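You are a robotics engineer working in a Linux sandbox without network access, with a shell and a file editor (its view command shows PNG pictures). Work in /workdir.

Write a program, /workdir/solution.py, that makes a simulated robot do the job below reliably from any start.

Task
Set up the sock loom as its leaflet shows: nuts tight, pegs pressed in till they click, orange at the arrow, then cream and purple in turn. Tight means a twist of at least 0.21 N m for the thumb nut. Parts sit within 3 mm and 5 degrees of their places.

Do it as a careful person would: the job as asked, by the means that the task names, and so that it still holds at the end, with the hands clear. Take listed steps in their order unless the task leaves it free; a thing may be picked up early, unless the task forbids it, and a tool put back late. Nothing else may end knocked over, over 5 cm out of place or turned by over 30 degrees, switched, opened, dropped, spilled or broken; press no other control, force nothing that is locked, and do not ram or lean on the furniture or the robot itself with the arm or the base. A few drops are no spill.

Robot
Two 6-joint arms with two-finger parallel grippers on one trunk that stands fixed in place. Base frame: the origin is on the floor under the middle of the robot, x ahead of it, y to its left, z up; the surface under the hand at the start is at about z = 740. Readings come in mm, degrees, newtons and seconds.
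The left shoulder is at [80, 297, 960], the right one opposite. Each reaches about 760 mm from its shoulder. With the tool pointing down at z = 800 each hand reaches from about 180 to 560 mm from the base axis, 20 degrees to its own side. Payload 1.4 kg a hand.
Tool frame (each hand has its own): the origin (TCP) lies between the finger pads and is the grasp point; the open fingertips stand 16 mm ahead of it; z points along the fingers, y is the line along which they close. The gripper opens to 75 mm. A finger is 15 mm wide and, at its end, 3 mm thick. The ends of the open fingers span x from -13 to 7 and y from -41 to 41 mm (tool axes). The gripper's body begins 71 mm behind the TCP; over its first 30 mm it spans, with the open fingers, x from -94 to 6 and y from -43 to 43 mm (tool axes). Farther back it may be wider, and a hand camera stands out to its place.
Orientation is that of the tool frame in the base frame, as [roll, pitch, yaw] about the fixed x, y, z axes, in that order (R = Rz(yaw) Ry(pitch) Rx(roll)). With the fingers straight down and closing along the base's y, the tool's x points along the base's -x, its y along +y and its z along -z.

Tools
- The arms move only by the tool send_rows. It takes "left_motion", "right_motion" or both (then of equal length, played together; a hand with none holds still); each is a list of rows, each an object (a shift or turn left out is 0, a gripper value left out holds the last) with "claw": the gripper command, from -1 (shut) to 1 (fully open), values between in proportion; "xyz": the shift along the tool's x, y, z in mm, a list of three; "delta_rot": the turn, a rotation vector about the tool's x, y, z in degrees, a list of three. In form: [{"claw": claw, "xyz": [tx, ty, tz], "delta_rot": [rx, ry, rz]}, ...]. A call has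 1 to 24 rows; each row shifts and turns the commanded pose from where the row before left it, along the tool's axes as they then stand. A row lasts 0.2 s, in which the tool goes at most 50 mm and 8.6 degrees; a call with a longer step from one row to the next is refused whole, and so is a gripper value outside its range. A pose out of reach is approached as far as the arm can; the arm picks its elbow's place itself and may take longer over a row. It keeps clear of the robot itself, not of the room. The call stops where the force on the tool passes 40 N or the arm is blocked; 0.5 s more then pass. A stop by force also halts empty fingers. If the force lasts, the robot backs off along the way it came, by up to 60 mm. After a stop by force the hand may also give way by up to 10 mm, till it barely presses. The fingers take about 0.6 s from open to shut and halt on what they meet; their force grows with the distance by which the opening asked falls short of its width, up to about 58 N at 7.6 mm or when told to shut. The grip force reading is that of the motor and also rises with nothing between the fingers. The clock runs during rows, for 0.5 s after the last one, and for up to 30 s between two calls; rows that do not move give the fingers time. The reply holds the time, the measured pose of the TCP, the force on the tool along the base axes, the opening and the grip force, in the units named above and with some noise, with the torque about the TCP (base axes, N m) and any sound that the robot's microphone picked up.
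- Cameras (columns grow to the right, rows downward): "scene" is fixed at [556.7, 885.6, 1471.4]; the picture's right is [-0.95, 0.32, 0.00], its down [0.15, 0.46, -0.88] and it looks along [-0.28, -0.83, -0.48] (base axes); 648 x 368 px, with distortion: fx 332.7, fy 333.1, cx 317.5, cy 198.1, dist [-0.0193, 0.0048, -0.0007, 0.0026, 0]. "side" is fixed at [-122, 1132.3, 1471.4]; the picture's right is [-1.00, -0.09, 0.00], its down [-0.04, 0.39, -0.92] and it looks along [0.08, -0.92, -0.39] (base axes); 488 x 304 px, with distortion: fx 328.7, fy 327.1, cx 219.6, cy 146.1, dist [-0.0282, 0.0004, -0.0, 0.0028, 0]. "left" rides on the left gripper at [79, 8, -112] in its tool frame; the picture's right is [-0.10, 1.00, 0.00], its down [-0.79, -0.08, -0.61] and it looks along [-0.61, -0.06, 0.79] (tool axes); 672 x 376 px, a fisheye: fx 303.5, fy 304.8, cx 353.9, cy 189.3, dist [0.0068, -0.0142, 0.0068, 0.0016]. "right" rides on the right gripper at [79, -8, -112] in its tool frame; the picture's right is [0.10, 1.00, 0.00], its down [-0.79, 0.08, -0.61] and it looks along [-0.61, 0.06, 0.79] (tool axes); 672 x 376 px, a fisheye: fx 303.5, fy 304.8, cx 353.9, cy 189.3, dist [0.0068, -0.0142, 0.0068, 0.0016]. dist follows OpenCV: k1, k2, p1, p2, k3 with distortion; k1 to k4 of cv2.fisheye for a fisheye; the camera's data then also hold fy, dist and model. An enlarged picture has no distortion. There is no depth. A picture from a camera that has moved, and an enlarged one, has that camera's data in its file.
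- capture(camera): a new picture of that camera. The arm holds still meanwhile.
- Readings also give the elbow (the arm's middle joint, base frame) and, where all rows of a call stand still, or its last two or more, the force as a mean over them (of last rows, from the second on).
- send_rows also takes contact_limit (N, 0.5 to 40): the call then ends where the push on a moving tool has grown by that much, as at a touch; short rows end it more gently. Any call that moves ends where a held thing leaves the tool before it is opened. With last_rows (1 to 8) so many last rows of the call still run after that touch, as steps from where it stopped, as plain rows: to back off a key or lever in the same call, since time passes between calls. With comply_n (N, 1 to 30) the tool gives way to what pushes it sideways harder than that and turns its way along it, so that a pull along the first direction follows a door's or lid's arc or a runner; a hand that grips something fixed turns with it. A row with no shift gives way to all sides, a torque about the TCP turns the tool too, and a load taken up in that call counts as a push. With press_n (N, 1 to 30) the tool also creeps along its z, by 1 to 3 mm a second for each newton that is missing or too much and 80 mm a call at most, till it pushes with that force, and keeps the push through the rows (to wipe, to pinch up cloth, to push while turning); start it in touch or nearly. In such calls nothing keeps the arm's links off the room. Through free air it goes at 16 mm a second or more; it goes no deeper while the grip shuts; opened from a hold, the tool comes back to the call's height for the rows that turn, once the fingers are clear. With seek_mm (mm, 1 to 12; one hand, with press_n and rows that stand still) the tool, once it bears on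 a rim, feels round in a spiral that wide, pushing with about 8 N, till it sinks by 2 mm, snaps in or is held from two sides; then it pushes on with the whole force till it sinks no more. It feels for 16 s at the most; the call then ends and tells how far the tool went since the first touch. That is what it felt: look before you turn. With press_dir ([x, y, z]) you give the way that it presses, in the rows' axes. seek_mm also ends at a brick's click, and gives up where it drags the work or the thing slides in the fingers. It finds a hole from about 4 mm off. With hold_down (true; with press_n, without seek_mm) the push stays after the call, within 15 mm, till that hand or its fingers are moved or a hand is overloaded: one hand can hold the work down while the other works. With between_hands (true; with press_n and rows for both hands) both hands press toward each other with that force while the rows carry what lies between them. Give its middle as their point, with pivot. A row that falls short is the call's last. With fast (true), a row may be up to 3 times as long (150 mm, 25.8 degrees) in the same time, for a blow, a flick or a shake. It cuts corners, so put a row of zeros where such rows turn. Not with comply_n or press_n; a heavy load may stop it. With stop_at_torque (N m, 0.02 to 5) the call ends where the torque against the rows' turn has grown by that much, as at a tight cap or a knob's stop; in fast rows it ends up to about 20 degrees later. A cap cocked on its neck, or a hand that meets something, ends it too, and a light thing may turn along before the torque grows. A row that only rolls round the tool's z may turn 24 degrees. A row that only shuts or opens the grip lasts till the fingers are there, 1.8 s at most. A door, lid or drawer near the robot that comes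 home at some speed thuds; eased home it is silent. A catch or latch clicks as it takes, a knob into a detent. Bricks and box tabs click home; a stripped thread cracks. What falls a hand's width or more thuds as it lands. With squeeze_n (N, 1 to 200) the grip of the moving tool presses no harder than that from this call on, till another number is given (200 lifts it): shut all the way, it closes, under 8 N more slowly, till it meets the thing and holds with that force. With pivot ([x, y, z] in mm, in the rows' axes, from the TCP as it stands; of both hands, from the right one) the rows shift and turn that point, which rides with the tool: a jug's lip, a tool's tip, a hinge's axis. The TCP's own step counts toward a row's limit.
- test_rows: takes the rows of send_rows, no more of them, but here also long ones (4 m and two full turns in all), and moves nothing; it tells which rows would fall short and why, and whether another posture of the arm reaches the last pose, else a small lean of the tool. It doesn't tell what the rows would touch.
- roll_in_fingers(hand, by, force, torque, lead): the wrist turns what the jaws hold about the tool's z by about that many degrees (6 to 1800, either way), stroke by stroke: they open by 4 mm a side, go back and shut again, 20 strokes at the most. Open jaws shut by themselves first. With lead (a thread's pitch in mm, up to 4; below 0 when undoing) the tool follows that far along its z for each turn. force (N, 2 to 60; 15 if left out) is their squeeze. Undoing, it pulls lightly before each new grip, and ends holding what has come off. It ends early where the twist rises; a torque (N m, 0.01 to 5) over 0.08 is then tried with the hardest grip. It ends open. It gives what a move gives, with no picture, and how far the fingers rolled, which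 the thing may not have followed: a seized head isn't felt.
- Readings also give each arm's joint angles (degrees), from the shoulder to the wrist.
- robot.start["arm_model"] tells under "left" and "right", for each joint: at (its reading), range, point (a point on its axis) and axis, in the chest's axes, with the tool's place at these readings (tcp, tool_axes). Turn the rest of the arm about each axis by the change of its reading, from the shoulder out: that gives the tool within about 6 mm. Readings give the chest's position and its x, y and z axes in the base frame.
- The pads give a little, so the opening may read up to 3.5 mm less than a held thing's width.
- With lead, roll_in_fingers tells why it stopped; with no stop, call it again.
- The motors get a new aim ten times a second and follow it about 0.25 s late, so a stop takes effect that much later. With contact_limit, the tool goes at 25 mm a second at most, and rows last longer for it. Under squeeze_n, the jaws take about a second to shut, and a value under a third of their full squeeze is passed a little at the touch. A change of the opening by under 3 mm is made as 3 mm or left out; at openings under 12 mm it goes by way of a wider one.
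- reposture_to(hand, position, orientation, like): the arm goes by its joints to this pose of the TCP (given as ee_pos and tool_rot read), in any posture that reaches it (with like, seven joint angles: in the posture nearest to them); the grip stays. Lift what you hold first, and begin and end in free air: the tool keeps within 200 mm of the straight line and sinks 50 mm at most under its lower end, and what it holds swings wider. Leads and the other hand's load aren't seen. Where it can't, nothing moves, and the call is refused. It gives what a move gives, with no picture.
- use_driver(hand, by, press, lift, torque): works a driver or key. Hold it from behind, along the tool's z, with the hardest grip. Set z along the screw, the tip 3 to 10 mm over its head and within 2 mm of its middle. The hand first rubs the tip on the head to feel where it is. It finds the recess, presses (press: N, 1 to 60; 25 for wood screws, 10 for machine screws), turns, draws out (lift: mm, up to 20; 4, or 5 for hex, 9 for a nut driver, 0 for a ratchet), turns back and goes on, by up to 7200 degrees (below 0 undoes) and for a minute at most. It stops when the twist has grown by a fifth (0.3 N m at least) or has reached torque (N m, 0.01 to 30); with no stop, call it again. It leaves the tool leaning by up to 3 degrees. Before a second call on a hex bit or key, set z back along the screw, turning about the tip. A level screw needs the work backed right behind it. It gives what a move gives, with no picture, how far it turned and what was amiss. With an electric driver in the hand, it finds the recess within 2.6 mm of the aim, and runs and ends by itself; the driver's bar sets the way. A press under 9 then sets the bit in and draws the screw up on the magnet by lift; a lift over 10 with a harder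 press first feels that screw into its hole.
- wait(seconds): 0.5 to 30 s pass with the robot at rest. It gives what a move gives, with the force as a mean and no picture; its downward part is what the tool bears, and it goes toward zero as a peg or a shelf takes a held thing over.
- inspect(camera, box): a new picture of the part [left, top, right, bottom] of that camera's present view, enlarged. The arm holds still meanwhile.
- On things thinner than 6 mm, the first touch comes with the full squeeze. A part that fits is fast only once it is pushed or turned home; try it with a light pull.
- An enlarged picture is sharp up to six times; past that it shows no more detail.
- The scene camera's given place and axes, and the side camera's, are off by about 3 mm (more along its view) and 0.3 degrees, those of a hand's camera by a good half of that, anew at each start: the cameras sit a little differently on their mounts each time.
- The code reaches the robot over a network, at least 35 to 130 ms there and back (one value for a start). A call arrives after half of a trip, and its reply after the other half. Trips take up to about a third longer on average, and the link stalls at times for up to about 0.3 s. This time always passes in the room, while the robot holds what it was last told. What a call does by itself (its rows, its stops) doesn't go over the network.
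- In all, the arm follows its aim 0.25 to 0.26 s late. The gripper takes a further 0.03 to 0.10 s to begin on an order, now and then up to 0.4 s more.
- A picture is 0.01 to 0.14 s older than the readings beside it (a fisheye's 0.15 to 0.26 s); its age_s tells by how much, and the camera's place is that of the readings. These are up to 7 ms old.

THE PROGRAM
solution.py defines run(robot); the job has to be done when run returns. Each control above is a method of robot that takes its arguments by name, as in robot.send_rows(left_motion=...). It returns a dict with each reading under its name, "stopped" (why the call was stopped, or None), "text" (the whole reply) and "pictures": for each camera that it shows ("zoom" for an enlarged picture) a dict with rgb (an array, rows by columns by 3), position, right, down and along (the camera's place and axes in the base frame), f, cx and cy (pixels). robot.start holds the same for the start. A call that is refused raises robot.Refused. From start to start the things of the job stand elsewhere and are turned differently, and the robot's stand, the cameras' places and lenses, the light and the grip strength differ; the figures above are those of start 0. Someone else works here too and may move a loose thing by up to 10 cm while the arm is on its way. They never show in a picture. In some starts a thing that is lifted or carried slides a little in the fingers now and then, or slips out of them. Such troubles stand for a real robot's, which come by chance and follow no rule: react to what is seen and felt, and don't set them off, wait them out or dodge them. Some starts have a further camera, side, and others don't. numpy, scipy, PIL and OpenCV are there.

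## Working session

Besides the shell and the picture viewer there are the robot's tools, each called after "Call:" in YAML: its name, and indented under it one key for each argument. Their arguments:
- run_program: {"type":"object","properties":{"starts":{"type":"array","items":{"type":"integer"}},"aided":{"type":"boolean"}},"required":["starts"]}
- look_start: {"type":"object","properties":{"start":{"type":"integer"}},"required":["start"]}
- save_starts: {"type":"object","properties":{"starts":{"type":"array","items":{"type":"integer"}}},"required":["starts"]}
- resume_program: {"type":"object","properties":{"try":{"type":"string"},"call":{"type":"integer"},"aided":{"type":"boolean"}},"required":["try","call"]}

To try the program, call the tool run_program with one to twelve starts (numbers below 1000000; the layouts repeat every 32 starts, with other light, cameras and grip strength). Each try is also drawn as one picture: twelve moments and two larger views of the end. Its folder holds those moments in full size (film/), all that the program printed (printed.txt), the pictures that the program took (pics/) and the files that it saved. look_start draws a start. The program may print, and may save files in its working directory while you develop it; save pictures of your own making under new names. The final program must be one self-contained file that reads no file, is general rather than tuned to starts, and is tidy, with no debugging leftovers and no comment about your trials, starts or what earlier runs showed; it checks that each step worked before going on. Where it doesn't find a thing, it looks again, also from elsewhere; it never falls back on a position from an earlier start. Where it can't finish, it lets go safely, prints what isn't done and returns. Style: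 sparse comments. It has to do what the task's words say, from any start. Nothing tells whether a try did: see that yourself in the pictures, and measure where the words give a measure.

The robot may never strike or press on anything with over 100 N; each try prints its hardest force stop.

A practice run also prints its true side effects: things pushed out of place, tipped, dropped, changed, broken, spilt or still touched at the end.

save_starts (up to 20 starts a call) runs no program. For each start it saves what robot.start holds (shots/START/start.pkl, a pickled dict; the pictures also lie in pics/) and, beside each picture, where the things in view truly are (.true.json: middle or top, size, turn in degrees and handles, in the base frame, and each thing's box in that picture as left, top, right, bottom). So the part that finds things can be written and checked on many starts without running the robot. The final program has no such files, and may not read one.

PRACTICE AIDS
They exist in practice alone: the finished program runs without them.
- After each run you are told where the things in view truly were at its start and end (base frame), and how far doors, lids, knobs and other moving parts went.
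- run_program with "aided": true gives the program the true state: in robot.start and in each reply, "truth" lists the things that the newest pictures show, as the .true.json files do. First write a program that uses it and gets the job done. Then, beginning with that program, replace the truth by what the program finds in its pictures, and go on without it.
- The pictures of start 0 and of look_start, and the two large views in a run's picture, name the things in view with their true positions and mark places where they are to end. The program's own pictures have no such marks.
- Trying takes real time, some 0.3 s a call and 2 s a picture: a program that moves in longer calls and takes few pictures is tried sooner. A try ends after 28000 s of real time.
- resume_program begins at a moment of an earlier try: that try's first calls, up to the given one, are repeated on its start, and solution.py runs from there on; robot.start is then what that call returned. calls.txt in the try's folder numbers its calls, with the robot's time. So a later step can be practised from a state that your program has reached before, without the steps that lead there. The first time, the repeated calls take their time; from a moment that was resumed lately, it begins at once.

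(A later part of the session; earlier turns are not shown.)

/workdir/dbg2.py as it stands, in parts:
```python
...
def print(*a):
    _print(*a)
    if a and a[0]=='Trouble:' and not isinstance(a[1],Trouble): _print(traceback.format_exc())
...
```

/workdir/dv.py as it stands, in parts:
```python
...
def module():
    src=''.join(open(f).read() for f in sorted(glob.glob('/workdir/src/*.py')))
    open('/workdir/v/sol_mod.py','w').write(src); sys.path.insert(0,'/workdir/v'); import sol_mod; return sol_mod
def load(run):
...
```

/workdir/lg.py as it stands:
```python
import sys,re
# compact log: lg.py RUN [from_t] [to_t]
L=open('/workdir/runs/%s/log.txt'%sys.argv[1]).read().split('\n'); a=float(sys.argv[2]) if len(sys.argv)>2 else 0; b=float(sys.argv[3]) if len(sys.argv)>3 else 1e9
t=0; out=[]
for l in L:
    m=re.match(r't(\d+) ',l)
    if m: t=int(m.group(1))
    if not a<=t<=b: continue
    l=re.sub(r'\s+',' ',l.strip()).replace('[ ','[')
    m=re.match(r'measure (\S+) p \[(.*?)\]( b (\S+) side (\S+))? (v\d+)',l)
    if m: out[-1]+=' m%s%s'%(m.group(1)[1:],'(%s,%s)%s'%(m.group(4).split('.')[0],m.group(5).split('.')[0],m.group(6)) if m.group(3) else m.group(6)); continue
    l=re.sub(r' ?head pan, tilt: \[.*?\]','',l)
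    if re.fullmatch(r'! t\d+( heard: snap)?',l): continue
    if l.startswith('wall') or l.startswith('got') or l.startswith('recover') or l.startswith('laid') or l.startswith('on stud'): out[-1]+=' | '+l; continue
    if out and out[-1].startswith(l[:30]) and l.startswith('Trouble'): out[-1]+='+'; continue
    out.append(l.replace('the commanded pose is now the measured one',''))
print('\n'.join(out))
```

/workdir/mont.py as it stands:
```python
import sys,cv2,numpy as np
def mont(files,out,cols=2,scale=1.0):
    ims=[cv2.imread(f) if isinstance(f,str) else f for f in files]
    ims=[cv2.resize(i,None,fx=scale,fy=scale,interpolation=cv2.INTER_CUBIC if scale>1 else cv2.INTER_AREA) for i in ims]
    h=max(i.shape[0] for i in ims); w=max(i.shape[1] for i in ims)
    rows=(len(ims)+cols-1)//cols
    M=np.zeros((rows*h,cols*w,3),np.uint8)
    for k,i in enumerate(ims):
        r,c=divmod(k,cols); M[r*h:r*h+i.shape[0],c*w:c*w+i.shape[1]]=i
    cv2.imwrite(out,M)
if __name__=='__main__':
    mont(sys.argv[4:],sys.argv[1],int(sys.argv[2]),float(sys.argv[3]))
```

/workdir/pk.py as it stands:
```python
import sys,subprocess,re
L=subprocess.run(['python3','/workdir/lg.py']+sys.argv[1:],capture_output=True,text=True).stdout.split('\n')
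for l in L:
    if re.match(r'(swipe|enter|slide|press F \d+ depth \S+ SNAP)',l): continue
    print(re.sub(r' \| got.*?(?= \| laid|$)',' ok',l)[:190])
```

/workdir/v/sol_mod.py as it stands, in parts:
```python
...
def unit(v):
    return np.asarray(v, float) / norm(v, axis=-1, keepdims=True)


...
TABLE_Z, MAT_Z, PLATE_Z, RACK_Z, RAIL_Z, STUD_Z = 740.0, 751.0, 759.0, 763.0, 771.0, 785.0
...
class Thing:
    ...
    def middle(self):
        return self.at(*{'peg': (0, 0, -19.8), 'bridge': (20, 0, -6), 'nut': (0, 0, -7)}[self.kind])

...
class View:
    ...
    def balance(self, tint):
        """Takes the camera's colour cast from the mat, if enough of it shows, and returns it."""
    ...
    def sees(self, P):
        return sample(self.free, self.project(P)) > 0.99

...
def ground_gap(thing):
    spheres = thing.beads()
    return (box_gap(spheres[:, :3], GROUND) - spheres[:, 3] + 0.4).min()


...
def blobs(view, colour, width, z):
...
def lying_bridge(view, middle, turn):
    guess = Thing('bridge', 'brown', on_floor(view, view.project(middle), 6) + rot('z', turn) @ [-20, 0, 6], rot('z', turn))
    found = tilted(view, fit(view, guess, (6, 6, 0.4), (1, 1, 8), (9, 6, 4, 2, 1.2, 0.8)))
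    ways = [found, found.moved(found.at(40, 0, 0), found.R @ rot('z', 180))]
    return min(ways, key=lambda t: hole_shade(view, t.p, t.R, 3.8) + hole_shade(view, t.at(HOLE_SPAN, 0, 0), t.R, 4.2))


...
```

Call:
run_program:
  starts: [64,43,44,46,133,134,72,137,111,103,74,67]

```text
start 64: the program ran to its end; ended at 2760 s after 1552 calls; force stops 0; side effects: none; picture: runs/034_start64/film.png
truly, at the start (base frame, mm): loom bridge middle [257.0, 87.0, 757.0], turned 77.0 degrees; loom bridge middle [305.0, -237.0, 757.0], turned -90.0 degrees; thumb nut middle [315.0, -50.0, 758.0], turned -90.0 degrees; thumb nut middle [299.0, -102.0, 758.0], turned 110.0 degrees; loom peg middle [375.0, 328.0, 754.0], turned 88.0 degrees; loom peg middle [421.0, -482.0, 758.0], turned 11.0 degrees; loom peg middle [309.0, 139.0, 758.0], turned -177.0 degrees; loom peg middle [290.0, -312.0, 758.0], turned 176.0 degrees; loom peg middle [340.0, 268.0, 758.0], turned 76.0 degrees; loom peg middle [310.0, -447.0, 758.0], turned -99.0 degrees; loom peg middle [352.0, 151.0, 758.0], turned 109.0 degrees; loom peg middle [338.0, -336.0, 758.0], turned -95.0 degrees; loom peg middle [431.0, 185.0, 779.0], turned -90.0 degrees; loom peg middle [431.0, -365.0, 779.0], turned -90.0 degrees; loom peg middle [459.0, 291.0, 758.0], turned 96.0 degrees; loom peg middle [460.0, -458.0, 758.0], turned 142.0 degrees
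truly, at the end (base frame, mm): loom bridge middle [439.0, 63.0, 765.0], turned 90.0 degrees; loom bridge middle [439.0, -243.0, 765.0], turned -90.0 degrees; thumb nut middle [439.0, 83.0, 778.0], turned -6.0 degrees; thumb nut middle [440.0, -263.0, 778.0], turned 98.0 degrees; loom peg middle [406.0, 0.0, 788.0], turned 153.0 degrees; loom peg middle [472.0, -150.0, 787.0], turned 34.0 degrees; loom peg middle [472.0, 0.0, 787.0], turned 159.0 degrees; loom peg middle [406.0, -30.0, 787.0], turned -157.0 degrees; loom peg middle [473.0, -180.0, 787.0], turned 123.0 degrees; loom peg middle [472.0, -90.0, 787.0], turned -136.0 degrees; loom peg middle [472.0, -120.0, 787.0], turned -171.0 degrees; loom peg middle [439.0, -209.0, 787.0], turned -31.0 degrees; loom peg middle [406.0, -60.0, 787.0], turned -31.0 degrees; loom peg middle [406.0, -150.0, 787.0], turned 39.0 degrees; loom peg middle [406.0, -120.0, 788.0], turned 115.0 degrees; loom peg middle [406.0, -90.0, 787.0], turned 34.0 degrees

start 43: the program ran to its end; ended at 2537 s after 1454 calls; force stops 0; side effects: none; picture: runs/034_start43/film.png
truly, at the start (base frame, mm): loom bridge middle [247.0, 46.0, 757.0], turned 39.0 degrees; loom bridge middle [494.0, -269.0, 757.0], turned -84.0 degrees; thumb nut middle [265.0, -100.0, 758.0], turned -90.0 degrees; thumb nut middle [292.0, -153.0, 758.0], turned 123.0 degrees; loom peg middle [375.0, 218.0, 758.0], turned 63.0 degrees; loom peg middle [362.0, -529.0, 758.0], turned -95.0 degrees; loom peg middle [210.0, 114.0, 758.0], turned -21.0 degrees; loom peg middle [305.0, -328.0, 758.0], turned -155.0 degrees; loom peg middle [275.0, 291.0, 747.0], turned -81.0 degrees; loom peg middle [182.0, -447.0, 753.0], turned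 140.0 degrees; loom peg middle [343.0, 99.0, 758.0], turned -95.0 degrees; loom peg middle [336.0, -373.0, 758.0], turned -119.0 degrees; loom peg middle [390.0, 95.0, 758.0], turned 54.0 degrees; loom peg middle [381.0, -415.0, 779.0], turned -90.0 degrees; loom peg middle [477.0, 243.0, 758.0], turned 1.0 degrees; loom peg middle [419.0, -546.0, 757.0], turned 22.0 degrees
truly, at the end (base frame, mm): loom bridge middle [389.0, 13.0, 765.0], turned 90.0 degrees; loom bridge middle [389.0, -293.0, 765.0], turned -90.0 degrees; thumb nut middle [389.0, 33.0, 778.0], turned -99.0 degrees; thumb nut middle [389.0, -313.0, 778.0], turned 111.0 degrees; loom peg middle [356.0, -50.0, 787.0], turned -36.0 degrees; loom peg middle [356.0, -200.0, 787.0], turned 3.0 degrees; loom peg middle [356.0, -230.0, 788.0], turned -152.0 degrees; loom peg middle [356.0, -140.0, 787.0], turned -136.0 degrees; loom peg middle [422.0, -50.0, 787.0], turned -91.0 degrees; loom peg middle [356.0, -80.0, 787.0], turned -68.0 degrees; loom peg middle [422.0, -170.0, 787.0], turned 6.0 degrees; loom peg middle [389.0, -21.0, 787.0], turned 57.0 degrees; loom peg middle [422.0, -110.0, 787.0], turned 10.0 degrees; loom peg middle [422.0, -200.0, 787.0], turned 46.0 degrees; loom peg middle [356.0, -110.0, 787.0], turned 139.0 degrees; loom peg middle [422.0, -80.0, 788.0], turned 36.0 degrees

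start 44: the program ran to its end; ended at 2616 s after 1410 calls; force stops 0; side effects: none; picture: runs/034_start44/film.png
truly, at the start (base frame, mm): loom bridge middle [277.0, -54.0, 757.0], turned 39.0 degrees; loom bridge middle [541.0, -261.0, 757.0], turned 95.0 degrees; thumb nut middle [347.0, -214.0, 758.0], turned -89.0 degrees; thumb nut middle [301.0, -234.0, 758.0], turned -78.0 degrees; loom peg middle [387.0, 112.0, 758.0], turned 100.0 degrees; loom peg middle [383.0, -607.0, 758.0], turned -132.0 degrees; loom peg middle [264.0, 53.0, 758.0], turned -176.0 degrees; loom peg middle [290.0, -479.0, 758.0], turned -114.0 degrees; loom peg middle [324.0, 134.0, 758.0], turned -137.0 degrees; loom peg middle [308.0, -597.0, 758.0], turned 81.0 degrees; loom peg middle [444.0, -20.0, 762.0], turned 6.0 degrees; loom peg middle [363.0, -515.0, 779.0], turned -90.0 degrees; loom peg middle [477.0, -4.0, 758.0], turned -120.0 degrees; loom peg middle [457.0, -475.0, 758.0], turned 107.0 degrees; loom peg middle [471.0, 112.0, 758.0], turned 89.0 degrees; loom peg middle [458.0, -629.0, 758.0], turned -116.0 degrees
truly, at the end (base frame, mm): loom bridge middle [439.0, -86.0, 765.0], turned 90.0 degrees; loom bridge middle [439.0, -392.0, 765.0], turned -90.0 degrees; thumb nut middle [440.0, -412.0, 778.0], turned 49.0 degrees; thumb nut middle [439.0, -66.0, 778.0], turned -115.0 degrees; loom peg middle [406.0, -149.0, 787.0], turned -122.0 degrees; loom peg middle [406.0, -179.0, 787.0], turned 9.0 degrees; loom peg middle [472.0, -209.0, 787.0], turned 179.0 degrees; loom peg middle [472.0, -179.0, 787.0], turned -179.0 degrees; loom peg middle [406.0, -209.0, 787.0], turned 30.0 degrees; loom peg middle [406.0, -239.0, 787.0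], turned 176.0 degrees; loom peg middle [406.0, -269.0, 787.0], turned 143.0 degrees; loom peg middle [439.0, -358.0, 787.0], turned 37.0 degrees; loom peg middle [472.0, -149.0, 787.0], turned -174.0 degrees; loom peg middle [472.0, -239.0, 787.0], turned 22.0 degrees; loom peg middle [472.0, -329.0, 788.0], turned 13.0 degrees; loom peg middle [472.0, -299.0, 787.0], turned -16.0 degrees

start 46: the program ran to its end; ended at 2735 s after 1500 calls; force stops 0; side effects: none; picture: runs/034_start46/film.png
truly, at the start (base frame, mm): loom bridge middle [416.0, 101.0, 757.0], turned 52.0 degrees; loom bridge middle [405.0, -238.0, 757.0], turned -90.0 degrees; thumb nut middle [433.0, -24.0, 758.0], turned -7.0 degrees; thumb nut middle [403.0, -153.0, 758.0], turned 160.0 degrees; loom peg middle [496.0, 329.0, 753.0], turned 128.0 degrees; loom peg middle [514.0, -462.0, 758.0], turned -61.0 degrees; loom peg middle [395.0, 185.0, 779.0], turned -90.0 degrees; loom peg middle [419.0, -308.0, 758.0], turned 151.0 degrees; loom peg middle [315.0, 238.0, 748.0], turned -16.0 degrees; loom peg middle [397.0, -450.0, 758.0], turned -85.0 degrees; loom peg middle [490.0, 151.0, 758.0], turned 85.0 degrees; loom peg middle [474.0, -320.0, 758.0], turned 98.0 degrees; loom peg middle [531.0, 185.0, 779.0], turned -90.0 degrees; loom peg middle [543.0, -327.0, 758.0], turned 75.0 degrees; loom peg middle [553.0, 290.0, 758.0], turned -170.0 degrees; loom peg middle [565.0, -410.0, 779.0], turned -90.0 degrees
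truly, at the end (base frame, mm): loom bridge middle [539.0, 63.0, 765.0], turned 91.0 degrees; loom bridge middle [539.0, -244.0, 765.0], turned -90.0 degrees; thumb nut middle [539.0, 82.0, 778.0], turned 46.0 degrees; thumb nut middle [539.0, -264.0, 778.0], turned -151.0 degrees; loom peg middle [506.0, -1.0, 787.0], turned -19.0 degrees; loom peg middle [572.0, -151.0, 787.0], turned -147.0 degrees; loom peg middle [506.0, -61.0, 787.0], turned -25.0 degrees; loom peg middle [506.0, -91.0, 787.0], turned 42.0 degrees; loom peg middle [506.0, -181.0, 787.0], turned -2.0 degrees; loom peg middle [506.0, -31.0, 787.0], turned 18.0 degrees; loom peg middle [572.0, -121.0, 787.0], turned -174.0 degrees; loom peg middle [539.0, -210.0, 787.0], turned 26.0 degrees; loom peg middle [506.0, -121.0, 787.0], turned -59.0 degrees; loom peg middle [572.0, -91.0, 787.0], turned -171.0 degrees; loom peg middle [572.0, -61.0, 787.0], turned 159.0 degrees; loom peg middle [506.0, -151.0, 787.0], turned -56.0 degrees

start 133: the program ran to its end; ended at 3414 s after 1868 calls; force stops 1, the hardest at 40 N; side effects: none; picture: runs/034_start133/film.png
truly, at the start (base frame, mm): loom bridge middle [380.0, 74.0, 757.0], turned -168.0 degrees; loom bridge middle [405.0, -188.0, 757.0], turned -90.0 degrees; thumb nut middle [415.0, 0.0, 758.0], turned -90.0 degrees; thumb nut middle [415.0, -80.0, 758.0], turned -90.0 degrees; loom peg middle [447.0, 321.0, 758.0], turned -124.0 degrees; loom peg middle [496.0, -440.0, 758.0], turned -105.0 degrees; loom peg middle [432.0, 196.0, 758.0], turned -121.0 degrees; loom peg middle [428.0, -278.0, 758.0], turned -107.0 degrees; loom peg middle [416.0, 317.0, 758.0], turned -115.0 degrees; loom peg middle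 [430.0, -462.0, 747.0], turned -90.0 degrees; loom peg middle [509.0, 200.0, 758.0], turned -84.0 degrees; loom peg middle [463.0, -315.0, 779.0], turned -90.0 degrees; loom peg middle [576.0, 195.0, 758.0], turned 62.0 degrees; loom peg middle [531.0, -315.0, 779.0], turned -90.0 degrees; loom peg middle [565.0, 280.0, 779.0], turned -90.0 degrees; loom peg middle [589.0, -459.0, 753.0], turned -55.0 degrees
truly, at the end (base frame, mm): loom bridge middle [539.0, 114.0, 765.0], turned 90.0 degrees; loom bridge middle [539.0, -193.0, 765.0], turned -90.0 degrees; thumb nut middle [539.0, 133.0, 778.0], turned -111.0 degrees; thumb nut middle [539.0, -213.0, 778.0], turned -73.0 degrees; loom peg middle [506.0, 50.0, 787.0], turned 46.0 degrees; loom peg middle [506.0, -40.0, 787.0], turned 16.0 degrees; loom peg middle [572.0, 50.0, 787.0], turned 168.0 degrees; loom peg middle [572.0, 20.0, 787.0], turned 108.0 degrees; loom peg middle [572.0, -10.0, 787.0], turned 165.0 degrees; loom peg middle [506.0, 20.0, 787.0], turned -66.0 degrees; loom peg middle [506.0, -130.0, 787.0], turned 126.0 degrees; loom peg middle [539.0, -159.0, 787.0], turned 17.0 degrees; loom peg middle [506.0, -70.0, 787.0], turned 163.0 degrees; loom peg middle [506.0, -100.0, 788.0], turned -69.0 degrees; loom peg middle [506.0, -10.0, 787.0], turned -94.0 degrees; loom peg middle [572.0, -100.0, 787.0], turned -139.0 degrees

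start 134: the program ran to its end; ended at 2813 s after 1552 calls; force stops 0; side effects: none; picture: runs/034_start134/film.png
truly, at the start (base frame, mm): loom bridge middle [255.0, 62.0, 757.0], turned -90.0 degrees; loom bridge middle [501.0, -222.0, 757.0], turned -108.0 degrees; thumb nut middle [265.0, -50.0, 758.0], turned -90.0 degrees; thumb nut middle [252.0, -146.0, 758.0], turned -43.0 degrees; loom peg middle [361.0, 340.0, 747.0], turned 79.0 degrees; loom peg middle [381.0, -547.0, 747.0], turned -65.0 degrees; loom peg middle [210.0, 213.0, 758.0], turned -166.0 degrees; loom peg middle [245.0, -365.0, 779.0], turned -90.0 degrees; loom peg middle [287.0, 303.0, 758.0], turned -9.0 degrees; loom peg middle [241.0, -535.0, 747.0], turned 89.0 degrees; loom peg middle [313.0, 185.0, 779.0], turned -90.0 degrees; loom peg middle [306.0, -335.0, 758.0], turned -90.0 degrees; loom peg middle [381.0, 185.0, 779.0], turned -90.0 degrees; loom peg middle [381.0, -365.0, 779.0], turned -90.0 degrees; loom peg middle [467.0, 296.0, 758.0], turned -105.0 degrees; loom peg middle [430.0, -483.0, 758.0], turned -112.0 degrees
truly, at the end (base frame, mm): loom bridge middle [389.0, -243.0, 765.0], turned -90.0 degrees; loom bridge middle [389.0, 64.0, 765.0], turned 90.0 degrees; thumb nut middle [389.0, 84.0, 778.0], turned -130.0 degrees; thumb nut middle [389.0, -262.0, 778.0], turned -54.0 degrees; loom peg middle [356.0, 1.0, 787.0], turned 90.0 degrees; loom peg middle [356.0, -29.0, 787.0], turned 138.0 degrees; loom peg middle [422.0, -179.0, 787.0], turned 93.0 degrees; loom peg middle [422.0, -149.0, 787.0], turned -37.0 degrees; loom peg middle [422.0, -59.0, 787.0], turned 122.0 degrees; loom peg middle [422.0, -89.0, 787.0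], turned -163.0 degrees; loom peg middle [422.0, 1.0, 787.0], turned -8.0 degrees; loom peg middle [388.0, 29.0, 788.0], turned -59.0 degrees; loom peg middle [356.0, -59.0, 787.0], turned -19.0 degrees; loom peg middle [356.0, -149.0, 787.0], turned 31.0 degrees; loom peg middle [356.0, -119.0, 787.0], turned -71.0 degrees; loom peg middle [356.0, -89.0, 787.0], turned -116.0 degrees

start 72: the program ran to its end; ended at 3181 s after 1708 calls; force stops 0; side effects: none; picture: runs/034_start72/film.png
truly, at the start (base frame, mm): loom bridge middle [367.0, 70.0, 757.0], turned 166.0 degrees; loom bridge middle [382.0, -234.0, 757.0], turned 37.0 degrees; thumb nut middle [398.0, -24.0, 758.0], turned 42.0 degrees; thumb nut middle [406.0, -109.0, 758.0], turned -60.0 degrees; loom peg middle [523.0, 337.0, 747.0], turned 80.0 degrees; loom peg middle [472.0, -454.0, 758.0], turned -139.0 degrees; loom peg middle [445.0, 150.0, 758.0], turned -84.0 degrees; loom peg middle [430.0, -325.0, 758.0], turned 128.0 degrees; loom peg middle [353.0, 242.0, 758.0], turned 152.0 degrees; loom peg middle [376.0, -490.0, 758.0], turned 110.0 degrees; loom peg middle [463.0, 185.0, 779.0], turned -90.0 degrees; loom peg middle [463.0, -365.0, 779.0], turned -90.0 degrees; loom peg middle [543.0, 154.0, 758.0], turned -94.0 degrees; loom peg middle [531.0, -365.0, 779.0], turned -90.0 degrees; loom peg middle [547.0, 288.0, 758.0], turned 167.0 degrees; loom peg middle [616.0, -452.0, 758.0], turned -132.0 degrees
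truly, at the end (base frame, mm): loom bridge middle [539.0, 62.0, 765.0], turned 90.0 degrees; loom bridge middle [539.0, -243.0, 765.0], turned -90.0 degrees; thumb nut middle [539.0, 83.0, 778.0], turned 100.0 degrees; thumb nut middle [539.0, -263.0, 778.0], turned -40.0 degrees; loom peg middle [506.0, 0.0, 787.0], turned 17.0 degrees; loom peg middle [572.0, -90.0, 787.0], turned -171.0 degrees; loom peg middle [506.0, -180.0, 787.0], turned -1.0 degrees; loom peg middle [506.0, -30.0, 787.0], turned -162.0 degrees; loom peg middle [572.0, 0.0, 787.0], turned 132.0 degrees; loom peg middle [506.0, -90.0, 788.0], turned 179.0 degrees; loom peg middle [506.0, -60.0, 787.0], turned -24.0 degrees; loom peg middle [539.0, -209.0, 787.0], turned 25.0 degrees; loom peg middle [572.0, -180.0, 787.0], turned -121.0 degrees; loom peg middle [506.0, -150.0, 787.0], turned -56.0 degrees; loom peg middle [506.0, -120.0, 787.0], turned 132.0 degrees; loom peg middle [571.0, -30.0, 787.0], turned -179.0 degrees

start 137: the program ran to its end; ended at 981 s after 498 calls; force stops 0; side effects: none; picture: runs/034_start137/film.png
truly, at the start (base frame, mm): loom bridge middle [386.0, 120.0, 756.0], turned -104.0 degrees; loom bridge middle [684.0, -95.0, 757.0], turned -93.0 degrees; thumb nut middle [460.0, 50.0, 758.0], turned -54.0 degrees; thumb nut middle [432.0, -39.0, 758.0], turned -171.0 degrees; loom peg middle [581.0, 323.0, 758.0], turned -145.0 degrees; loom peg middle [547.0, -360.0, 779.0], turned -90.0 degrees; loom peg middle [482.0, 182.0, 758.0], turned 27.0 degrees; loom peg middle [445.0, -315.0, 779.0], turned -90.0 degrees; loom peg middle [458.0, 327.0, 758.0], turned 152.0 degrees; loom peg middle [487.0, -392.0, 758.0],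 turned -99.0 degrees; loom peg middle [520.0, 189.0, 758.0], turned 151.0 degrees; loom peg middle [513.0, -315.0, 779.0], turned -90.0 degrees; loom peg middle [578.0, 193.0, 758.0], turned 142.0 degrees; loom peg middle [560.0, -275.0, 758.0], turned -141.0 degrees; loom peg middle [642.0, 312.0, 758.0], turned -87.0 degrees; loom peg middle [563.0, -424.0, 758.0], turned 126.0 degrees
truly, at the end (base frame, mm): loom bridge middle [590.0, 114.0, 765.0], turned 90.0 degrees; loom bridge middle [731.0, -91.0, 757.0], turned -101.0 degrees; thumb nut middle [460.0, 50.0, 758.0], turned -54.0 degrees; thumb nut middle [432.0, -39.0, 758.0], turned -171.0 degrees; loom peg middle [581.0, 323.0, 758.0], turned -145.0 degrees; loom peg middle [547.0, -360.0, 779.0], turned -90.0 degrees; loom peg middle [482.0, 182.0, 758.0], turned 27.0 degrees; loom peg middle [445.0, -315.0, 779.0], turned -90.0 degrees; loom peg middle [458.0, 327.0, 758.0], turned 151.0 degrees; loom peg middle [487.0, -392.0, 758.0], turned -99.0 degrees; loom peg middle [520.0, 189.0, 758.0], turned 151.0 degrees; loom peg middle [513.0, -315.0, 779.0], turned -90.0 degrees; loom peg middle [578.0, 193.0, 758.0], turned 142.0 degrees; loom peg middle [560.0, -275.0, 758.0], turned -136.0 degrees; loom peg middle [642.0, 312.0, 758.0], turned -87.0 degrees; loom peg middle [563.0, -424.0, 758.0], turned 126.0 degrees

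start 111: the program ran to its end; ended at 2966 s after 1689 calls; force stops 0; side effects: none; picture: runs/034_start111/film.png
truly, at the start (base frame, mm): loom bridge middle [247.0, -107.0, 757.0], turned 179.0 degrees; loom bridge middle [535.0, -138.0, 757.0], turned 75.0 degrees; thumb nut middle [289.0, 36.0, 758.0], turned 88.0 degrees; thumb nut middle [341.0, -70.0, 758.0], turned -56.0 degrees; loom peg middle [422.0, 344.0, 758.0], turned 70.0 degrees; loom peg middle [417.0, -409.0, 758.0], turned -21.0 degrees; loom peg middle [277.0, 198.0, 758.0], turned 32.0 degrees; loom peg middle [282.0, -267.0, 758.0], turned -86.0 degrees; loom peg middle [256.0, 257.0, 758.0], turned 155.0 degrees; loom peg middle [289.0, -400.0, 758.0], turned -105.0 degrees; loom peg middle [393.0, 198.0, 758.0], turned -99.0 degrees; loom peg middle [363.0, -315.0, 779.0], turned -90.0 degrees; loom peg middle [452.0, 201.0, 758.0], turned -87.0 degrees; loom peg middle [431.0, -315.0, 779.0], turned -90.0 degrees; loom peg middle [455.0, 313.0, 758.0], turned -107.0 degrees; loom peg middle [483.0, -398.0, 758.0], turned -61.0 degrees
truly, at the end (base frame, mm): loom bridge middle [439.0, -194.0, 765.0], turned -90.0 degrees; loom bridge middle [439.0, 112.0, 765.0], turned 90.0 degrees; thumb nut middle [439.0, 132.0, 778.0], turned 113.0 degrees; thumb nut middle [439.0, -214.0, 778.0], turned -70.0 degrees; loom peg middle [406.0, 49.0, 787.0], turned 141.0 degrees; loom peg middle [472.0, -101.0, 787.0], turned -168.0 degrees; loom peg middle [472.0, -71.0, 787.0], turned 9.0 degrees; loom peg middle [406.0, -41.0, 787.0], turned -130.0 degrees; loom peg middle [406.0, -71.0, 787.0], turned 48.0 degrees; loom peg middle [472.0, -41.0, 787.0],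 turned -162.0 degrees; loom peg middle [406.0, -11.0, 787.0], turned 153.0 degrees; loom peg middle [439.0, -160.0, 787.0], turned 36.0 degrees; loom peg middle [472.0, 49.0, 787.0], turned -105.0 degrees; loom peg middle [406.0, -101.0, 787.0], turned 44.0 degrees; loom peg middle [472.0, -131.0, 787.0], turned -171.0 degrees; loom peg middle [472.0, 19.0, 787.0], turned -169.0 degrees

start 103: the program ran to its end; ended at 2576 s after 1476 calls; force stops 0; side effects: none; picture: runs/034_start103/film.png
truly, at the start (base frame, mm): loom bridge middle [320.0, 28.0, 757.0], turned 102.0 degrees; loom bridge middle [340.0, -340.0, 757.0], turned -160.0 degrees; thumb nut middle [346.0, -101.0, 758.0], turned 99.0 degrees; thumb nut middle [346.0, -164.0, 758.0], turned 15.0 degrees; loom peg middle [415.0, 240.0, 758.0], turned -140.0 degrees; loom peg middle [467.0, -492.0, 758.0], turned -84.0 degrees; loom peg middle [301.0, 114.0, 758.0], turned 149.0 degrees; loom peg middle [345.0, -415.0, 779.0], turned -90.0 degrees; loom peg middle [370.0, 266.0, 757.0], turned -179.0 degrees; loom peg middle [346.0, -494.0, 758.0], turned -105.0 degrees; loom peg middle [442.0, 103.0, 758.0], turned 90.0 degrees; loom peg middle [413.0, -368.0, 758.0], turned -177.0 degrees; loom peg middle [499.0, 94.0, 758.0], turned 147.0 degrees; loom peg middle [482.0, -383.0, 758.0], turned -110.0 degrees; loom peg middle [492.0, 255.0, 758.0], turned -86.0 degrees; loom peg middle [515.0, -460.0, 779.0], turned -90.0 degrees
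truly, at the end (base frame, mm): loom bridge middle [490.0, 14.0, 765.0], turned 90.0 degrees; loom bridge middle [489.0, -293.0, 765.0], turned -90.0 degrees; thumb nut middle [489.0, -312.0, 778.0], turned 89.0 degrees; thumb nut middle [490.0, 34.0, 778.0], turned 72.0 degrees; loom peg middle [457.0, -49.0, 787.0], turned 153.0 degrees; loom peg middle [522.0, -139.0, 787.0], turned 33.0 degrees; loom peg middle [456.0, -169.0, 787.0], turned 35.0 degrees; loom peg middle [456.0, -199.0, 787.0], turned -134.0 degrees; loom peg middle [523.0, -49.0, 787.0], turned 158.0 degrees; loom peg middle [522.0, -199.0, 787.0], turned 147.0 degrees; loom peg middle [522.0, -169.0, 787.0], turned -29.0 degrees; loom peg middle [489.0, -259.0, 787.0], turned 21.0 degrees; loom peg middle [456.0, -109.0, 787.0], turned 37.0 degrees; loom peg middle [457.0, -79.0, 787.0], turned 5.0 degrees; loom peg middle [522.0, -109.0, 787.0], turned 153.0 degrees; loom peg middle [456.0, -139.0, 787.0], turned -38.0 degrees

start 74: the program ran to its end; ended at 3046 s after 1692 calls; force stops 0; side effects: none; picture: runs/034_start74/film.png
truly, at the start (base frame, mm): loom bridge middle [327.0, 61.0, 757.0], turned -1.0 degrees; loom bridge middle [603.0, -248.0, 757.0], turned 113.0 degrees; thumb nut middle [365.0, -50.0, 758.0], turned -90.0 degrees; thumb nut middle [341.0, -116.0, 758.0], turned -7.0 degrees; loom peg middle [463.0, 264.0, 758.0], turned 103.0 degrees; loom peg middle [392.0, -446.0, 758.0], turned -110.0 degrees; loom peg middle [307.0, 158.0, 758.0], turned -29.0 degrees; loom peg middle [364.0, -328.0, 758.0], turned -112.0 degrees; loom peg middle [314.0, 246.0, 758.0], turned 164.0 degrees; loom peg middle [309.0, -405.0, 758.0],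 turned -25.0 degrees; loom peg middle [413.0, 185.0, 779.0], turned -90.0 degrees; loom peg middle [421.0, -292.0, 758.0], turned 6.0 degrees; loom peg middle [501.0, 156.0, 758.0], turned 92.0 degrees; loom peg middle [448.0, -324.0, 758.0], turned -64.0 degrees; loom peg middle [497.0, 312.0, 758.0], turned 75.0 degrees; loom peg middle [502.0, -480.0, 758.0], turned 98.0 degrees
truly, at the end (base frame, mm): loom bridge middle [490.0, -244.0, 765.0], turned -90.0 degrees; loom bridge middle [490.0, 62.0, 765.0], turned 90.0 degrees; thumb nut middle [489.0, 82.0, 778.0], turned -68.0 degrees; thumb nut middle [489.0, -264.0, 778.0], turned -19.0 degrees; loom peg middle [456.0, -1.0, 787.0], turned -139.0 degrees; loom peg middle [522.0, -31.0, 787.0], turned -118.0 degrees; loom peg middle [456.0, -181.0, 787.0], turned 2.0 degrees; loom peg middle [456.0, -151.0, 787.0], turned 4.0 degrees; loom peg middle [456.0, -121.0, 787.0], turned 39.0 degrees; loom peg middle [456.0, -31.0, 787.0], turned -130.0 degrees; loom peg middle [456.0, -61.0, 787.0], turned -26.0 degrees; loom peg middle [489.0, -210.0, 787.0], turned -152.0 degrees; loom peg middle [522.0, -61.0, 787.0], turned -163.0 degrees; loom peg middle [522.0, -151.0, 787.0], turned -143.0 degrees; loom peg middle [522.0, -1.0, 787.0], turned -16.0 degrees; loom peg middle [456.0, -91.0, 787.0], turned 41.0 degrees

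start 67: the program ran to its end; ended at 520 s after 250 calls; force stops 0; side effects: none; picture: runs/034_start67/film.png
truly, at the start (base frame, mm): loom bridge middle [329.0, 120.0, 753.0], turned 93.0 degrees; loom bridge middle [411.0, -373.0, 757.0], turned 25.0 degrees; thumb nut middle [448.0, -139.0, 758.0], turned 80.0 degrees; thumb nut middle [446.0, -234.0, 758.0], turned -163.0 degrees; loom peg middle [523.0, 211.0, 758.0], turned 56.0 degrees; loom peg middle [506.0, -610.0, 753.0], turned -167.0 degrees; loom peg middle [395.0, 85.0, 779.0], turned -90.0 degrees; loom peg middle [410.0, -435.0, 758.0], turned -92.0 degrees; loom peg middle [450.0, 228.0, 754.0], turned 156.0 degrees; loom peg middle [415.0, -550.0, 758.0], turned -118.0 degrees; loom peg middle [463.0, 85.0, 779.0], turned -90.0 degrees; loom peg middle [463.0, -465.0, 779.0], turned -90.0 degrees; loom peg middle [481.0, 51.0, 758.0], turned -105.0 degrees; loom peg middle [551.0, -432.0, 758.0], turned -100.0 degrees; loom peg middle [557.0, 189.0, 758.0], turned -171.0 degrees; loom peg middle [565.0, -510.0, 779.0], turned -90.0 degrees
truly, at the end (base frame, mm): loom bridge middle [328.0, 120.0, 753.0], turned 93.0 degrees; loom bridge middle [540.0, -343.0, 765.0], turned -90.0 degrees; thumb nut middle [448.0, -139.0, 758.0], turned 80.0 degrees; thumb nut middle [446.0, -234.0, 758.0], turned -163.0 degrees; loom peg middle [523.0, 211.0, 758.0], turned 56.0 degrees; loom peg middle [506.0, -610.0, 753.0], turned -167.0 degrees; loom peg middle [395.0, 85.0, 779.0], turned -90.0 degrees; loom peg middle [410.0, -435.0, 758.0], turned -92.0 degrees; loom peg middle [450.0, 228.0, 754.0], turned 155.0 degrees; loom peg middle [415.0, -550.0, 758.0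], turned -118.0 degrees; loom peg middle [463.0, 85.0, 779.0], turned -90.0 degrees; loom peg middle [463.0, -465.0, 779.0], turned -90.0 degrees; loom peg middle [481.0, 51.0, 758.0], turned -105.0 degrees; loom peg middle [551.0, -432.0, 758.0], turned -100.0 degrees; loom peg middle [557.0, 189.0, 758.0], turned -171.0 degrees; loom peg middle [565.0, -510.0, 779.0], turned -90.0 degrees
```

```bash
cd /workdir
mkdir -p old/src_034; cp src/*.py old/src_034/; for s in 64 43 44 46 133 134 72 111 103 74; do echo "$s $(tail -2 runs/034_start$s/log.txt | tr '\n' ' ') $(grep -c Trouble runs/034_start$s/log.txt)"; done; cat runs/034_start{64,43,44,46,133,134,72,111,103,74}/log.txt | grep Trouble | cut -c1-90 | sort | uniq -c | sort -rn; python3 pk.py 034_start67 | cut -c1-170 | head -30;  python3 pk.py 034_start137 | cut -c1-150 | grep -v "^t[0-9]* survey" | head -40
```

```text
64 The loom is set up. END t2760 open {'brown': 0, 'brass': 0, 'orange': 0, 'purple': 0, 'cream': 0} tight 2 fails 5 cpu 227 MB 272  5
43 The loom is set up. END t2537 open {'brown': 0, 'brass': 0, 'orange': 0, 'purple': 0, 'cream': 0} tight 2 fails 3 cpu 213 MB 290  3
44 The loom is set up. END t2616 open {'brown': 0, 'brass': 0, 'orange': 0, 'purple': 0, 'cream': 0} tight 2 fails 3 cpu 242 MB 283  3
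46 The loom is set up. END t2735 open {'brown': 0, 'brass': 0, 'orange': 0, 'purple': 0, 'cream': 0} tight 2 fails 3 cpu 205 MB 278  3
133 The loom is set up. END t3414 open {'brown': 0, 'brass': 0, 'orange': 0, 'purple': 0, 'cream': 0} tight 2 fails 10 cpu 305 MB 275  10
134 Not done: 1 x cream peg not fitted END t2813 open {'brown': 0, 'brass': 0, 'orange': 0, 'purple': 0, 'cream': 1} tight 2 fails 22 cpu 325 MB 357  28
72 The loom is set up. END t3181 open {'brown': 0, 'brass': 0, 'orange': 0, 'purple': 0, 'cream': 0} tight 2 fails 4 cpu 273 MB 320  5
111 The loom is set up. END t2966 open {'brown': 0, 'brass': 0, 'orange': 0, 'purple': 0, 'cream': 0} tight 2 fails 2 cpu 234 MB 262  7
103 The loom is set up. END t2576 open {'brown': 0, 'brass': 0, 'orange': 0, 'purple': 0, 'cream': 0} tight 2 fails 3 cpu 221 MB 272  3
74 The loom is set up. END t3046 open {'brown': 0, 'brass': 0, 'orange': 0, 'purple': 0, 'cream': 0} tight 2 fails 1 cpu 246 MB 353  2
     19 Trouble: the arm fell short of its aim
     12 Trouble: the pose is out of reach
      8 Trouble: the fingers do not get down
      4 Trouble: the peg is not to be made out in the fingers
      3 Trouble: the purple peg is not where it was
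      3 Trouble: stopped in row 14 (right hand): the held thing left the tool; the commanded pose 
      2 Trouble: the fingers did not shut on the bridge
      2 Trouble: the cream peg is not where it was
      2 Trouble: the bridge is not where it was
      2 Trouble: stopped in row 6 (left hand): the held thing left the tool; the commanded pose is
      2 Trouble: stopped in row 4 (left hand): the held thing left the tool; the commanded pose is
      1 Trouble: the purple peg cannot be taken as planned
      1 Trouble: the peg does not go in
      1 Trouble: the fingers missed the nut
      1 Trouble: stopped in row 9 (right hand): the held thing left the tool; the commanded pose i
      1 Trouble: stopped in row 8 (left hand): the held thing left the tool; the commanded pose is
      1 Trouble: stopped in row 7 (left hand): the held thing left the tool; the commanded pose is
      1 Trouble: stopped in row 6 (right hand): the held thing left the tool; the commanded pose i
      1 Trouble: stopped in row 2 (right hand): the force on the tool passed its limit at 40 N (th
      1 Trouble: stopped in row 15 (left hand): the held thing left the tool; the commanded pose i
      1 Trouble: stopped in row 13 (right hand): the held thing left the tool; the commanded pose 
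t71 survey {'brown': 1, 'brass': 2, 'orange': 0, 'purple': 0, 'cream': 8, None: 8} v16
t113 survey {'brown': 1, 'brass': 2, 'orange': 1, 'purple': 7, 'cream': 8, None: 0} v24
t113 PICK right brown [-129.7 -182.1 756.5] h-154 e-1 s0.69 yaw 26 lean 16 side -1 open 60 w 43 cost 0.4 d0.7 v24 ok
rails [(759.3, 758.9)] | on stud yaw -91 lean 14 side 5 t167
t204 survey {'brown': 1, 'brass': 2, 'orange': 1, 'purple': 7, 'cream': 8, None: 0} v36
confirm brown [82. 312.3 769.1] h-0 e0 s0.53 False t208
t250 survey {'brown': 0, 'brass': 2, 'orange': 1, 'purple': 7, 'cream': 8, None: 0} v46
t298 survey {'brown': 0, 'brass': 0, 'orange': 1, 'purple': 7, 'cream': 8, None: 0} v56
t337 survey {'brown': 0, 'brass': 1, 'orange': 1, 'purple': 7, 'cream': 8, None: 0} v65
t387 survey {'brown': 0, 'brass': 2, 'orange': 1, 'purple': 7, 'cream': 8, None: 0} v75
t429 survey {'brown': 0, 'brass': 2, 'orange': 1, 'purple': 7, 'cream': 8, None: 0} v84
t460 survey {'brown': 0, 'brass': 0, 'orange': 1, 'purple': 7, 'cream': 8, None: 0} v91
t513 survey {'brown': 0, 'brass': 2, 'orange': 1, 'purple': 7, 'cream': 8, None: 0} v102
Not done: 1 x bridge not fitted; 2 x thumb nut not fitted; 1 x orange peg not fitted; 7 x purple peg not fitted; 8 x cream peg not fitted; a thumb nut not tight; a thumb 
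END t520 open {'brown': 1, 'brass': 2, 'orange': 1, 'purple': 7, 'cream': 8} tight 0 fails 0 cpu 135 MB 329


t107 PICK left brown [-202.7 160.4 756.2] h77 e2 s0.82 yaw -104 lean -23 side 15 open 60 w 43 cost 8.3 d0.7 v25 ok
rails [(761.9, 762.3)] | on stud yaw 90 lean -20 side -9 t172
confirm brown [94.4 -54.9 756.4] h87 e-0 s0.91 True t180
t180 CARRY right brown [94.9 -55.2 756.2] h86 e-1 s0.95 yaw 52 lean 48 side -7 open 72 w 43 cost 39.9 d2.2 v30
Trouble: the fingers did not shut on the bridge | recover t217 [88.2 -64.5 773.7] w 0.0 v31
t234 CARRY right brown [121. -62.4 755.7] h73 e-1 s0.85 yaw 38 lean 48 side -8 open 72 w 43 cost 21.8 d0.7 v34
Trouble: the fingers did not shut on the bridge | recover t263 [102.1 -97. 774.3] w 0.0 v35
Trouble: no bridge can be taken | recover t284 [-39.9 -28.8 895.8] w 22.1 v39+ | recover t314 [-107.3 3.2 906. ] w 29.1 v44
Trouble: no bridge can be taken | recover t419 [56.1 -125.1 880.5] w 35.9 v66+ | recover t440 [-27.7 -113.1 898.9] w 42.9 v70+ | recover t456 [12.5 -6
Trouble: no bridge can be taken | recover t543 [17.8 105.8 858. ] w 50.7 v92+ | recover t573 [-51.1 217.6 905.2] w 57.7 v97
Trouble: no bridge can be taken | recover t638 [26.4 -43.6 882.4] w 56.9 v111+ | recover t658 [-112.6 29.3 902.9] w 56.9 v115
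Trouble: no bridge can be taken | recover t728 [-0. 35.3 865.7] w 57.7 v128+ | recover t749 [15. 121.2 900.3] w 57.7 v132+ | recover t774 [-96.2 175.4
Trouble: no bridge can be taken | recover t835 [36.4 -118.2 881.6] w 56.9 v149+ | recover t859 [-46.2 -106.6 901.1] w 56.9 v154+ | recover t876 [-4.2 
Not done: 1 x bridge not fitted; 2 x thumb nut not fitted; 1 x orange peg not fitted; 7 x purple peg not fitted; 8 x cream peg not fitted; a thumb nut
END t981 open {'brown': 1, 'brass': 2, 'orange': 1, 'purple': 7, 'cream': 8} tight 0 fails 0 cpu 286 MB 335
```

```bash
cd /workdir && python3 pk.py 034_start134 2100 | cut -c1-230 | head -24; grep -n "fell short" -B3 runs/034_start134/log.txt | tail -12 | cut -c1-250; grep survey runs/034_start134/log.txt
```

```text
t2152 PICK right cream [40.3 -393.3 758.2] h157 e-2 s0.81 yaw -23 lean -2 side -0 open 27 w 13 cost 8.3 d0.7 head v157 ok
t2228 CARRY right cream [57.6 -244.3 758.2] h7 e-2 s0.80 yaw 89 lean 10 side -2 open 67 w 51 cost 0.7 d0.7 v163 ok | laid yaw -100 lean 20 side 0 [-47. -371.8 804.5]
confirm cream [-49.3 -394.7 757.9] h179 e-1 s0.72 True t2278
t2278 PICK right cream [-49.2 -393.8 757.9] h-180 e-1 s0.87 yaw 0 lean -11 side -0 open 27 w 13 cost 6.8 d0.7 head v167 ok
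t2347 CARRY right cream [-84.5 -245.5 758. ] h179 e-1 s0.75 yaw 89 lean 15 side 1 open 67 w 51 cost 0.9 d0.7 v173 ok | laid yaw 100 lean 20 side 1 [-131.5 128.8 799.8]
t2397 PICK right cream [-130.1 129.1 758.3] h-169 e-2 s0.77 yaw 11 lean -7 side -0 open 27 w 13 cost 6.8 d0.7 head v176 ok
confirm cream [159.5 -328. 747.6] h-80 e-2 s0.69 False t2472
t2510 survey {'brown': 0, 'brass': 0, 'orange': 0, 'purple': 0, 'cream': 0, None: 0} v192
t2554 survey {'brown': 0, 'brass': 0, 'orange': 0, 'purple': 0, 'cream': 0, None: 0} v202
t2594 survey {'brown': 0, 'brass': 0, 'orange': 0, 'purple': 0, 'cream': 0, None: 0} v210
t2641 survey {'brown': 0, 'brass': 0, 'orange': 0, 'purple': 0, 'cream': 0, None: 0} v221
t2682 survey {'brown': 0, 'brass': 0, 'orange': 0, 'purple': 0, 'cream': 0, None: 0} v230
t2728 survey {'brown': 0, 'brass': 0, 'orange': 0, 'purple': 0, 'cream': 0, None: 0} v239
t2765 survey {'brown': 0, 'brass': 0, 'orange': 0, 'purple': 0, 'cream': 0, None: 0} v247
t2807 survey {'brown': 0, 'brass': 0, 'orange': 0, 'purple': 0, 'cream': 0, None: 0} v256
Not done: 1 x cream peg not fitted
END t2813 open {'brown': 0, 'brass': 0, 'orange': 0, 'purple': 0, 'cream': 1} tight 2 fails 22 cpu 325 MB 357


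68:Trouble: the arm fell short of its aim
--
70-      ! t357 right hand out of reach, approached as far as the arm can: row 1 (row 1: the arm would meet the robot's body; short by 37.0 mm and 7.0 degrees)
71-Trouble: the pose is out of reach
72-   recover t357 [-175.  -157.8  873.1] w 57.7 v39 
73:Trouble: the arm fell short of its aim
74-   recover t358 [-174.8 -157.8  873.2] w 57.7 v39 
75:Trouble: the arm fell short of its aim
76-   recover t359 [-174.7 -157.7  873.2] w 57.7 v39 
77:Trouble: the arm fell short of its aim
78-   recover t360 [-174.6 -157.7  873.3] w 57.7 v39 
79:Trouble: the arm fell short of its aim
t64 survey {'brown': 1, 'brass': 2, 'orange': 0, 'purple': 0, 'cream': 7, None: 8} v16
t101 survey {'brown': 2, 'brass': 2, 'orange': 1, 'purple': 7, 'cream': 7, None: 0} v23
t2510 survey {'brown': 0, 'brass': 0, 'orange': 0, 'purple': 0, 'cream': 0, None: 0} v192
t2554 survey {'brown': 0, 'brass': 0, 'orange': 0, 'purple': 0, 'cream': 0, None: 0} v202
t2594 survey {'brown': 0, 'brass': 0, 'orange': 0, 'purple': 0, 'cream': 0, None: 0} v210
t2641 survey {'brown': 0, 'brass': 0, 'orange': 0, 'purple': 0, 'cream': 0, None: 0} v221
t2682 survey {'brown': 0, 'brass': 0, 'orange': 0, 'purple': 0, 'cream': 0, None: 0} v230
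t2728 survey {'brown': 0, 'brass': 0, 'orange': 0, 'purple': 0, 'cream': 0, None: 0} v239
t2765 survey {'brown': 0, 'brass': 0, 'orange': 0, 'purple': 0, 'cream': 0, None: 0} v247
t2807 survey {'brown': 0, 'brass': 0, 'orange': 0, 'purple': 0, 'cream': 0, None: 0} v256
```

```bash
cd /workdir && cat > t23.py <<'E'
import dv,numpy as np,glob,sys
S=dv.module()
from sol_mod import *
np.set_printoptions(precision=0,suppress=True,linewidth=170)
c=np.array([-211,310,753.])
for run in sys.argv[1:]:
    V=dv.load(run)
    for d in V[8:60]:
        if d['holes']<0 or d['held']: continue
        view=dv.view(S,d); view.balance(d['tint'])
        if not view.sees(c): continue
        B=[b for b in blobs(view,'brown',12,MAT_Z+8) if norm((b[0]-c)[:2])<50]
        T=[lying_bridge(view,b[0],b[3]) for b in B]
        print(run,d['n'],'el %.2f'%unit(view.pos-c)[2],[(b[0][:2].round().tolist(),round(b[1]),round(b[2])) for b in B],['%s t%.0f s%.2f seen %.2f gap %.0f'%(t.middle(),np.degrees(np.arccos(t.R[2,2])),t.score,t.seen,ground_gap(t)) for t in T])
E
python3 t23.py 034_start67 032_start35
```

```text
034_start67 16 el 0.96 [] []
034_start67 17 el 0.86 [] []
034_start67 18 el 0.99 [] []
034_start67 20 el 0.91 [] []
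034_start67 28 el 0.94 [] []
034_start67 30 el 0.97 [] []
034_start67 32 el 0.84 [] []
034_start67 47 el 0.84 [] []
034_start67 49 el 0.97 [] []
034_start67 51 el 0.86 [] []
034_start67 52 el 0.81 [] []
034_start67 54 el 0.72 [] []
032_start35 16 el 0.95 [([-211.0, 312.0], 90, 43)] ['[-211.  310.  755.] t18 s0.78 seen 0.72 gap -0']
032_start35 17 el 0.86 [([-210.0, 324.0], 66, 44)] ['[-217.  316.  746.] t0 s0.28 seen 0.68 gap -4']
032_start35 18 el 0.99 [([-211.0, 310.0], 94, 43)] ['[-212.  310.  753.] t21 s0.88 seen 1.00 gap 1']
032_start35 20 el 0.91 [([-218.0, 308.0], 92, 35)] ['[-211.  310.  754.] t18 s0.98 seen 0.62 gap -0']
032_start35 28 el 0.73 [([-207.0, 303.0], 108, 43)] ['[-206.  301.  755.] t20 s0.79 seen 1.00 gap -1']
032_start35 29 el 0.99 [([-211.0, 309.0], 94, 43)] ['[-211.  310.  753.] t18 s0.86 seen 1.00 gap 0']
032_start35 30 el 0.96 [([-211.0, 310.0], 94, 43)] ['[-212.  310.  745.] t1 s0.78 seen 1.00 gap -10']
032_start35 31 el 0.92 [([-210.0, 309.0], 96, 43)] ['[-211.  309.  753.] t17 s0.84 seen 1.00 gap 0']
032_start35 32 el 0.33 [([-208.0, 295.0], 139, 41)] ['[-208.  264.  747.] t3 s0.19 seen 1.00 gap -12']
032_start35 47 el 0.35 [] []
032_start35 54 el 0.98 [] []
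032_start35 55 el 0.33 [] []
```

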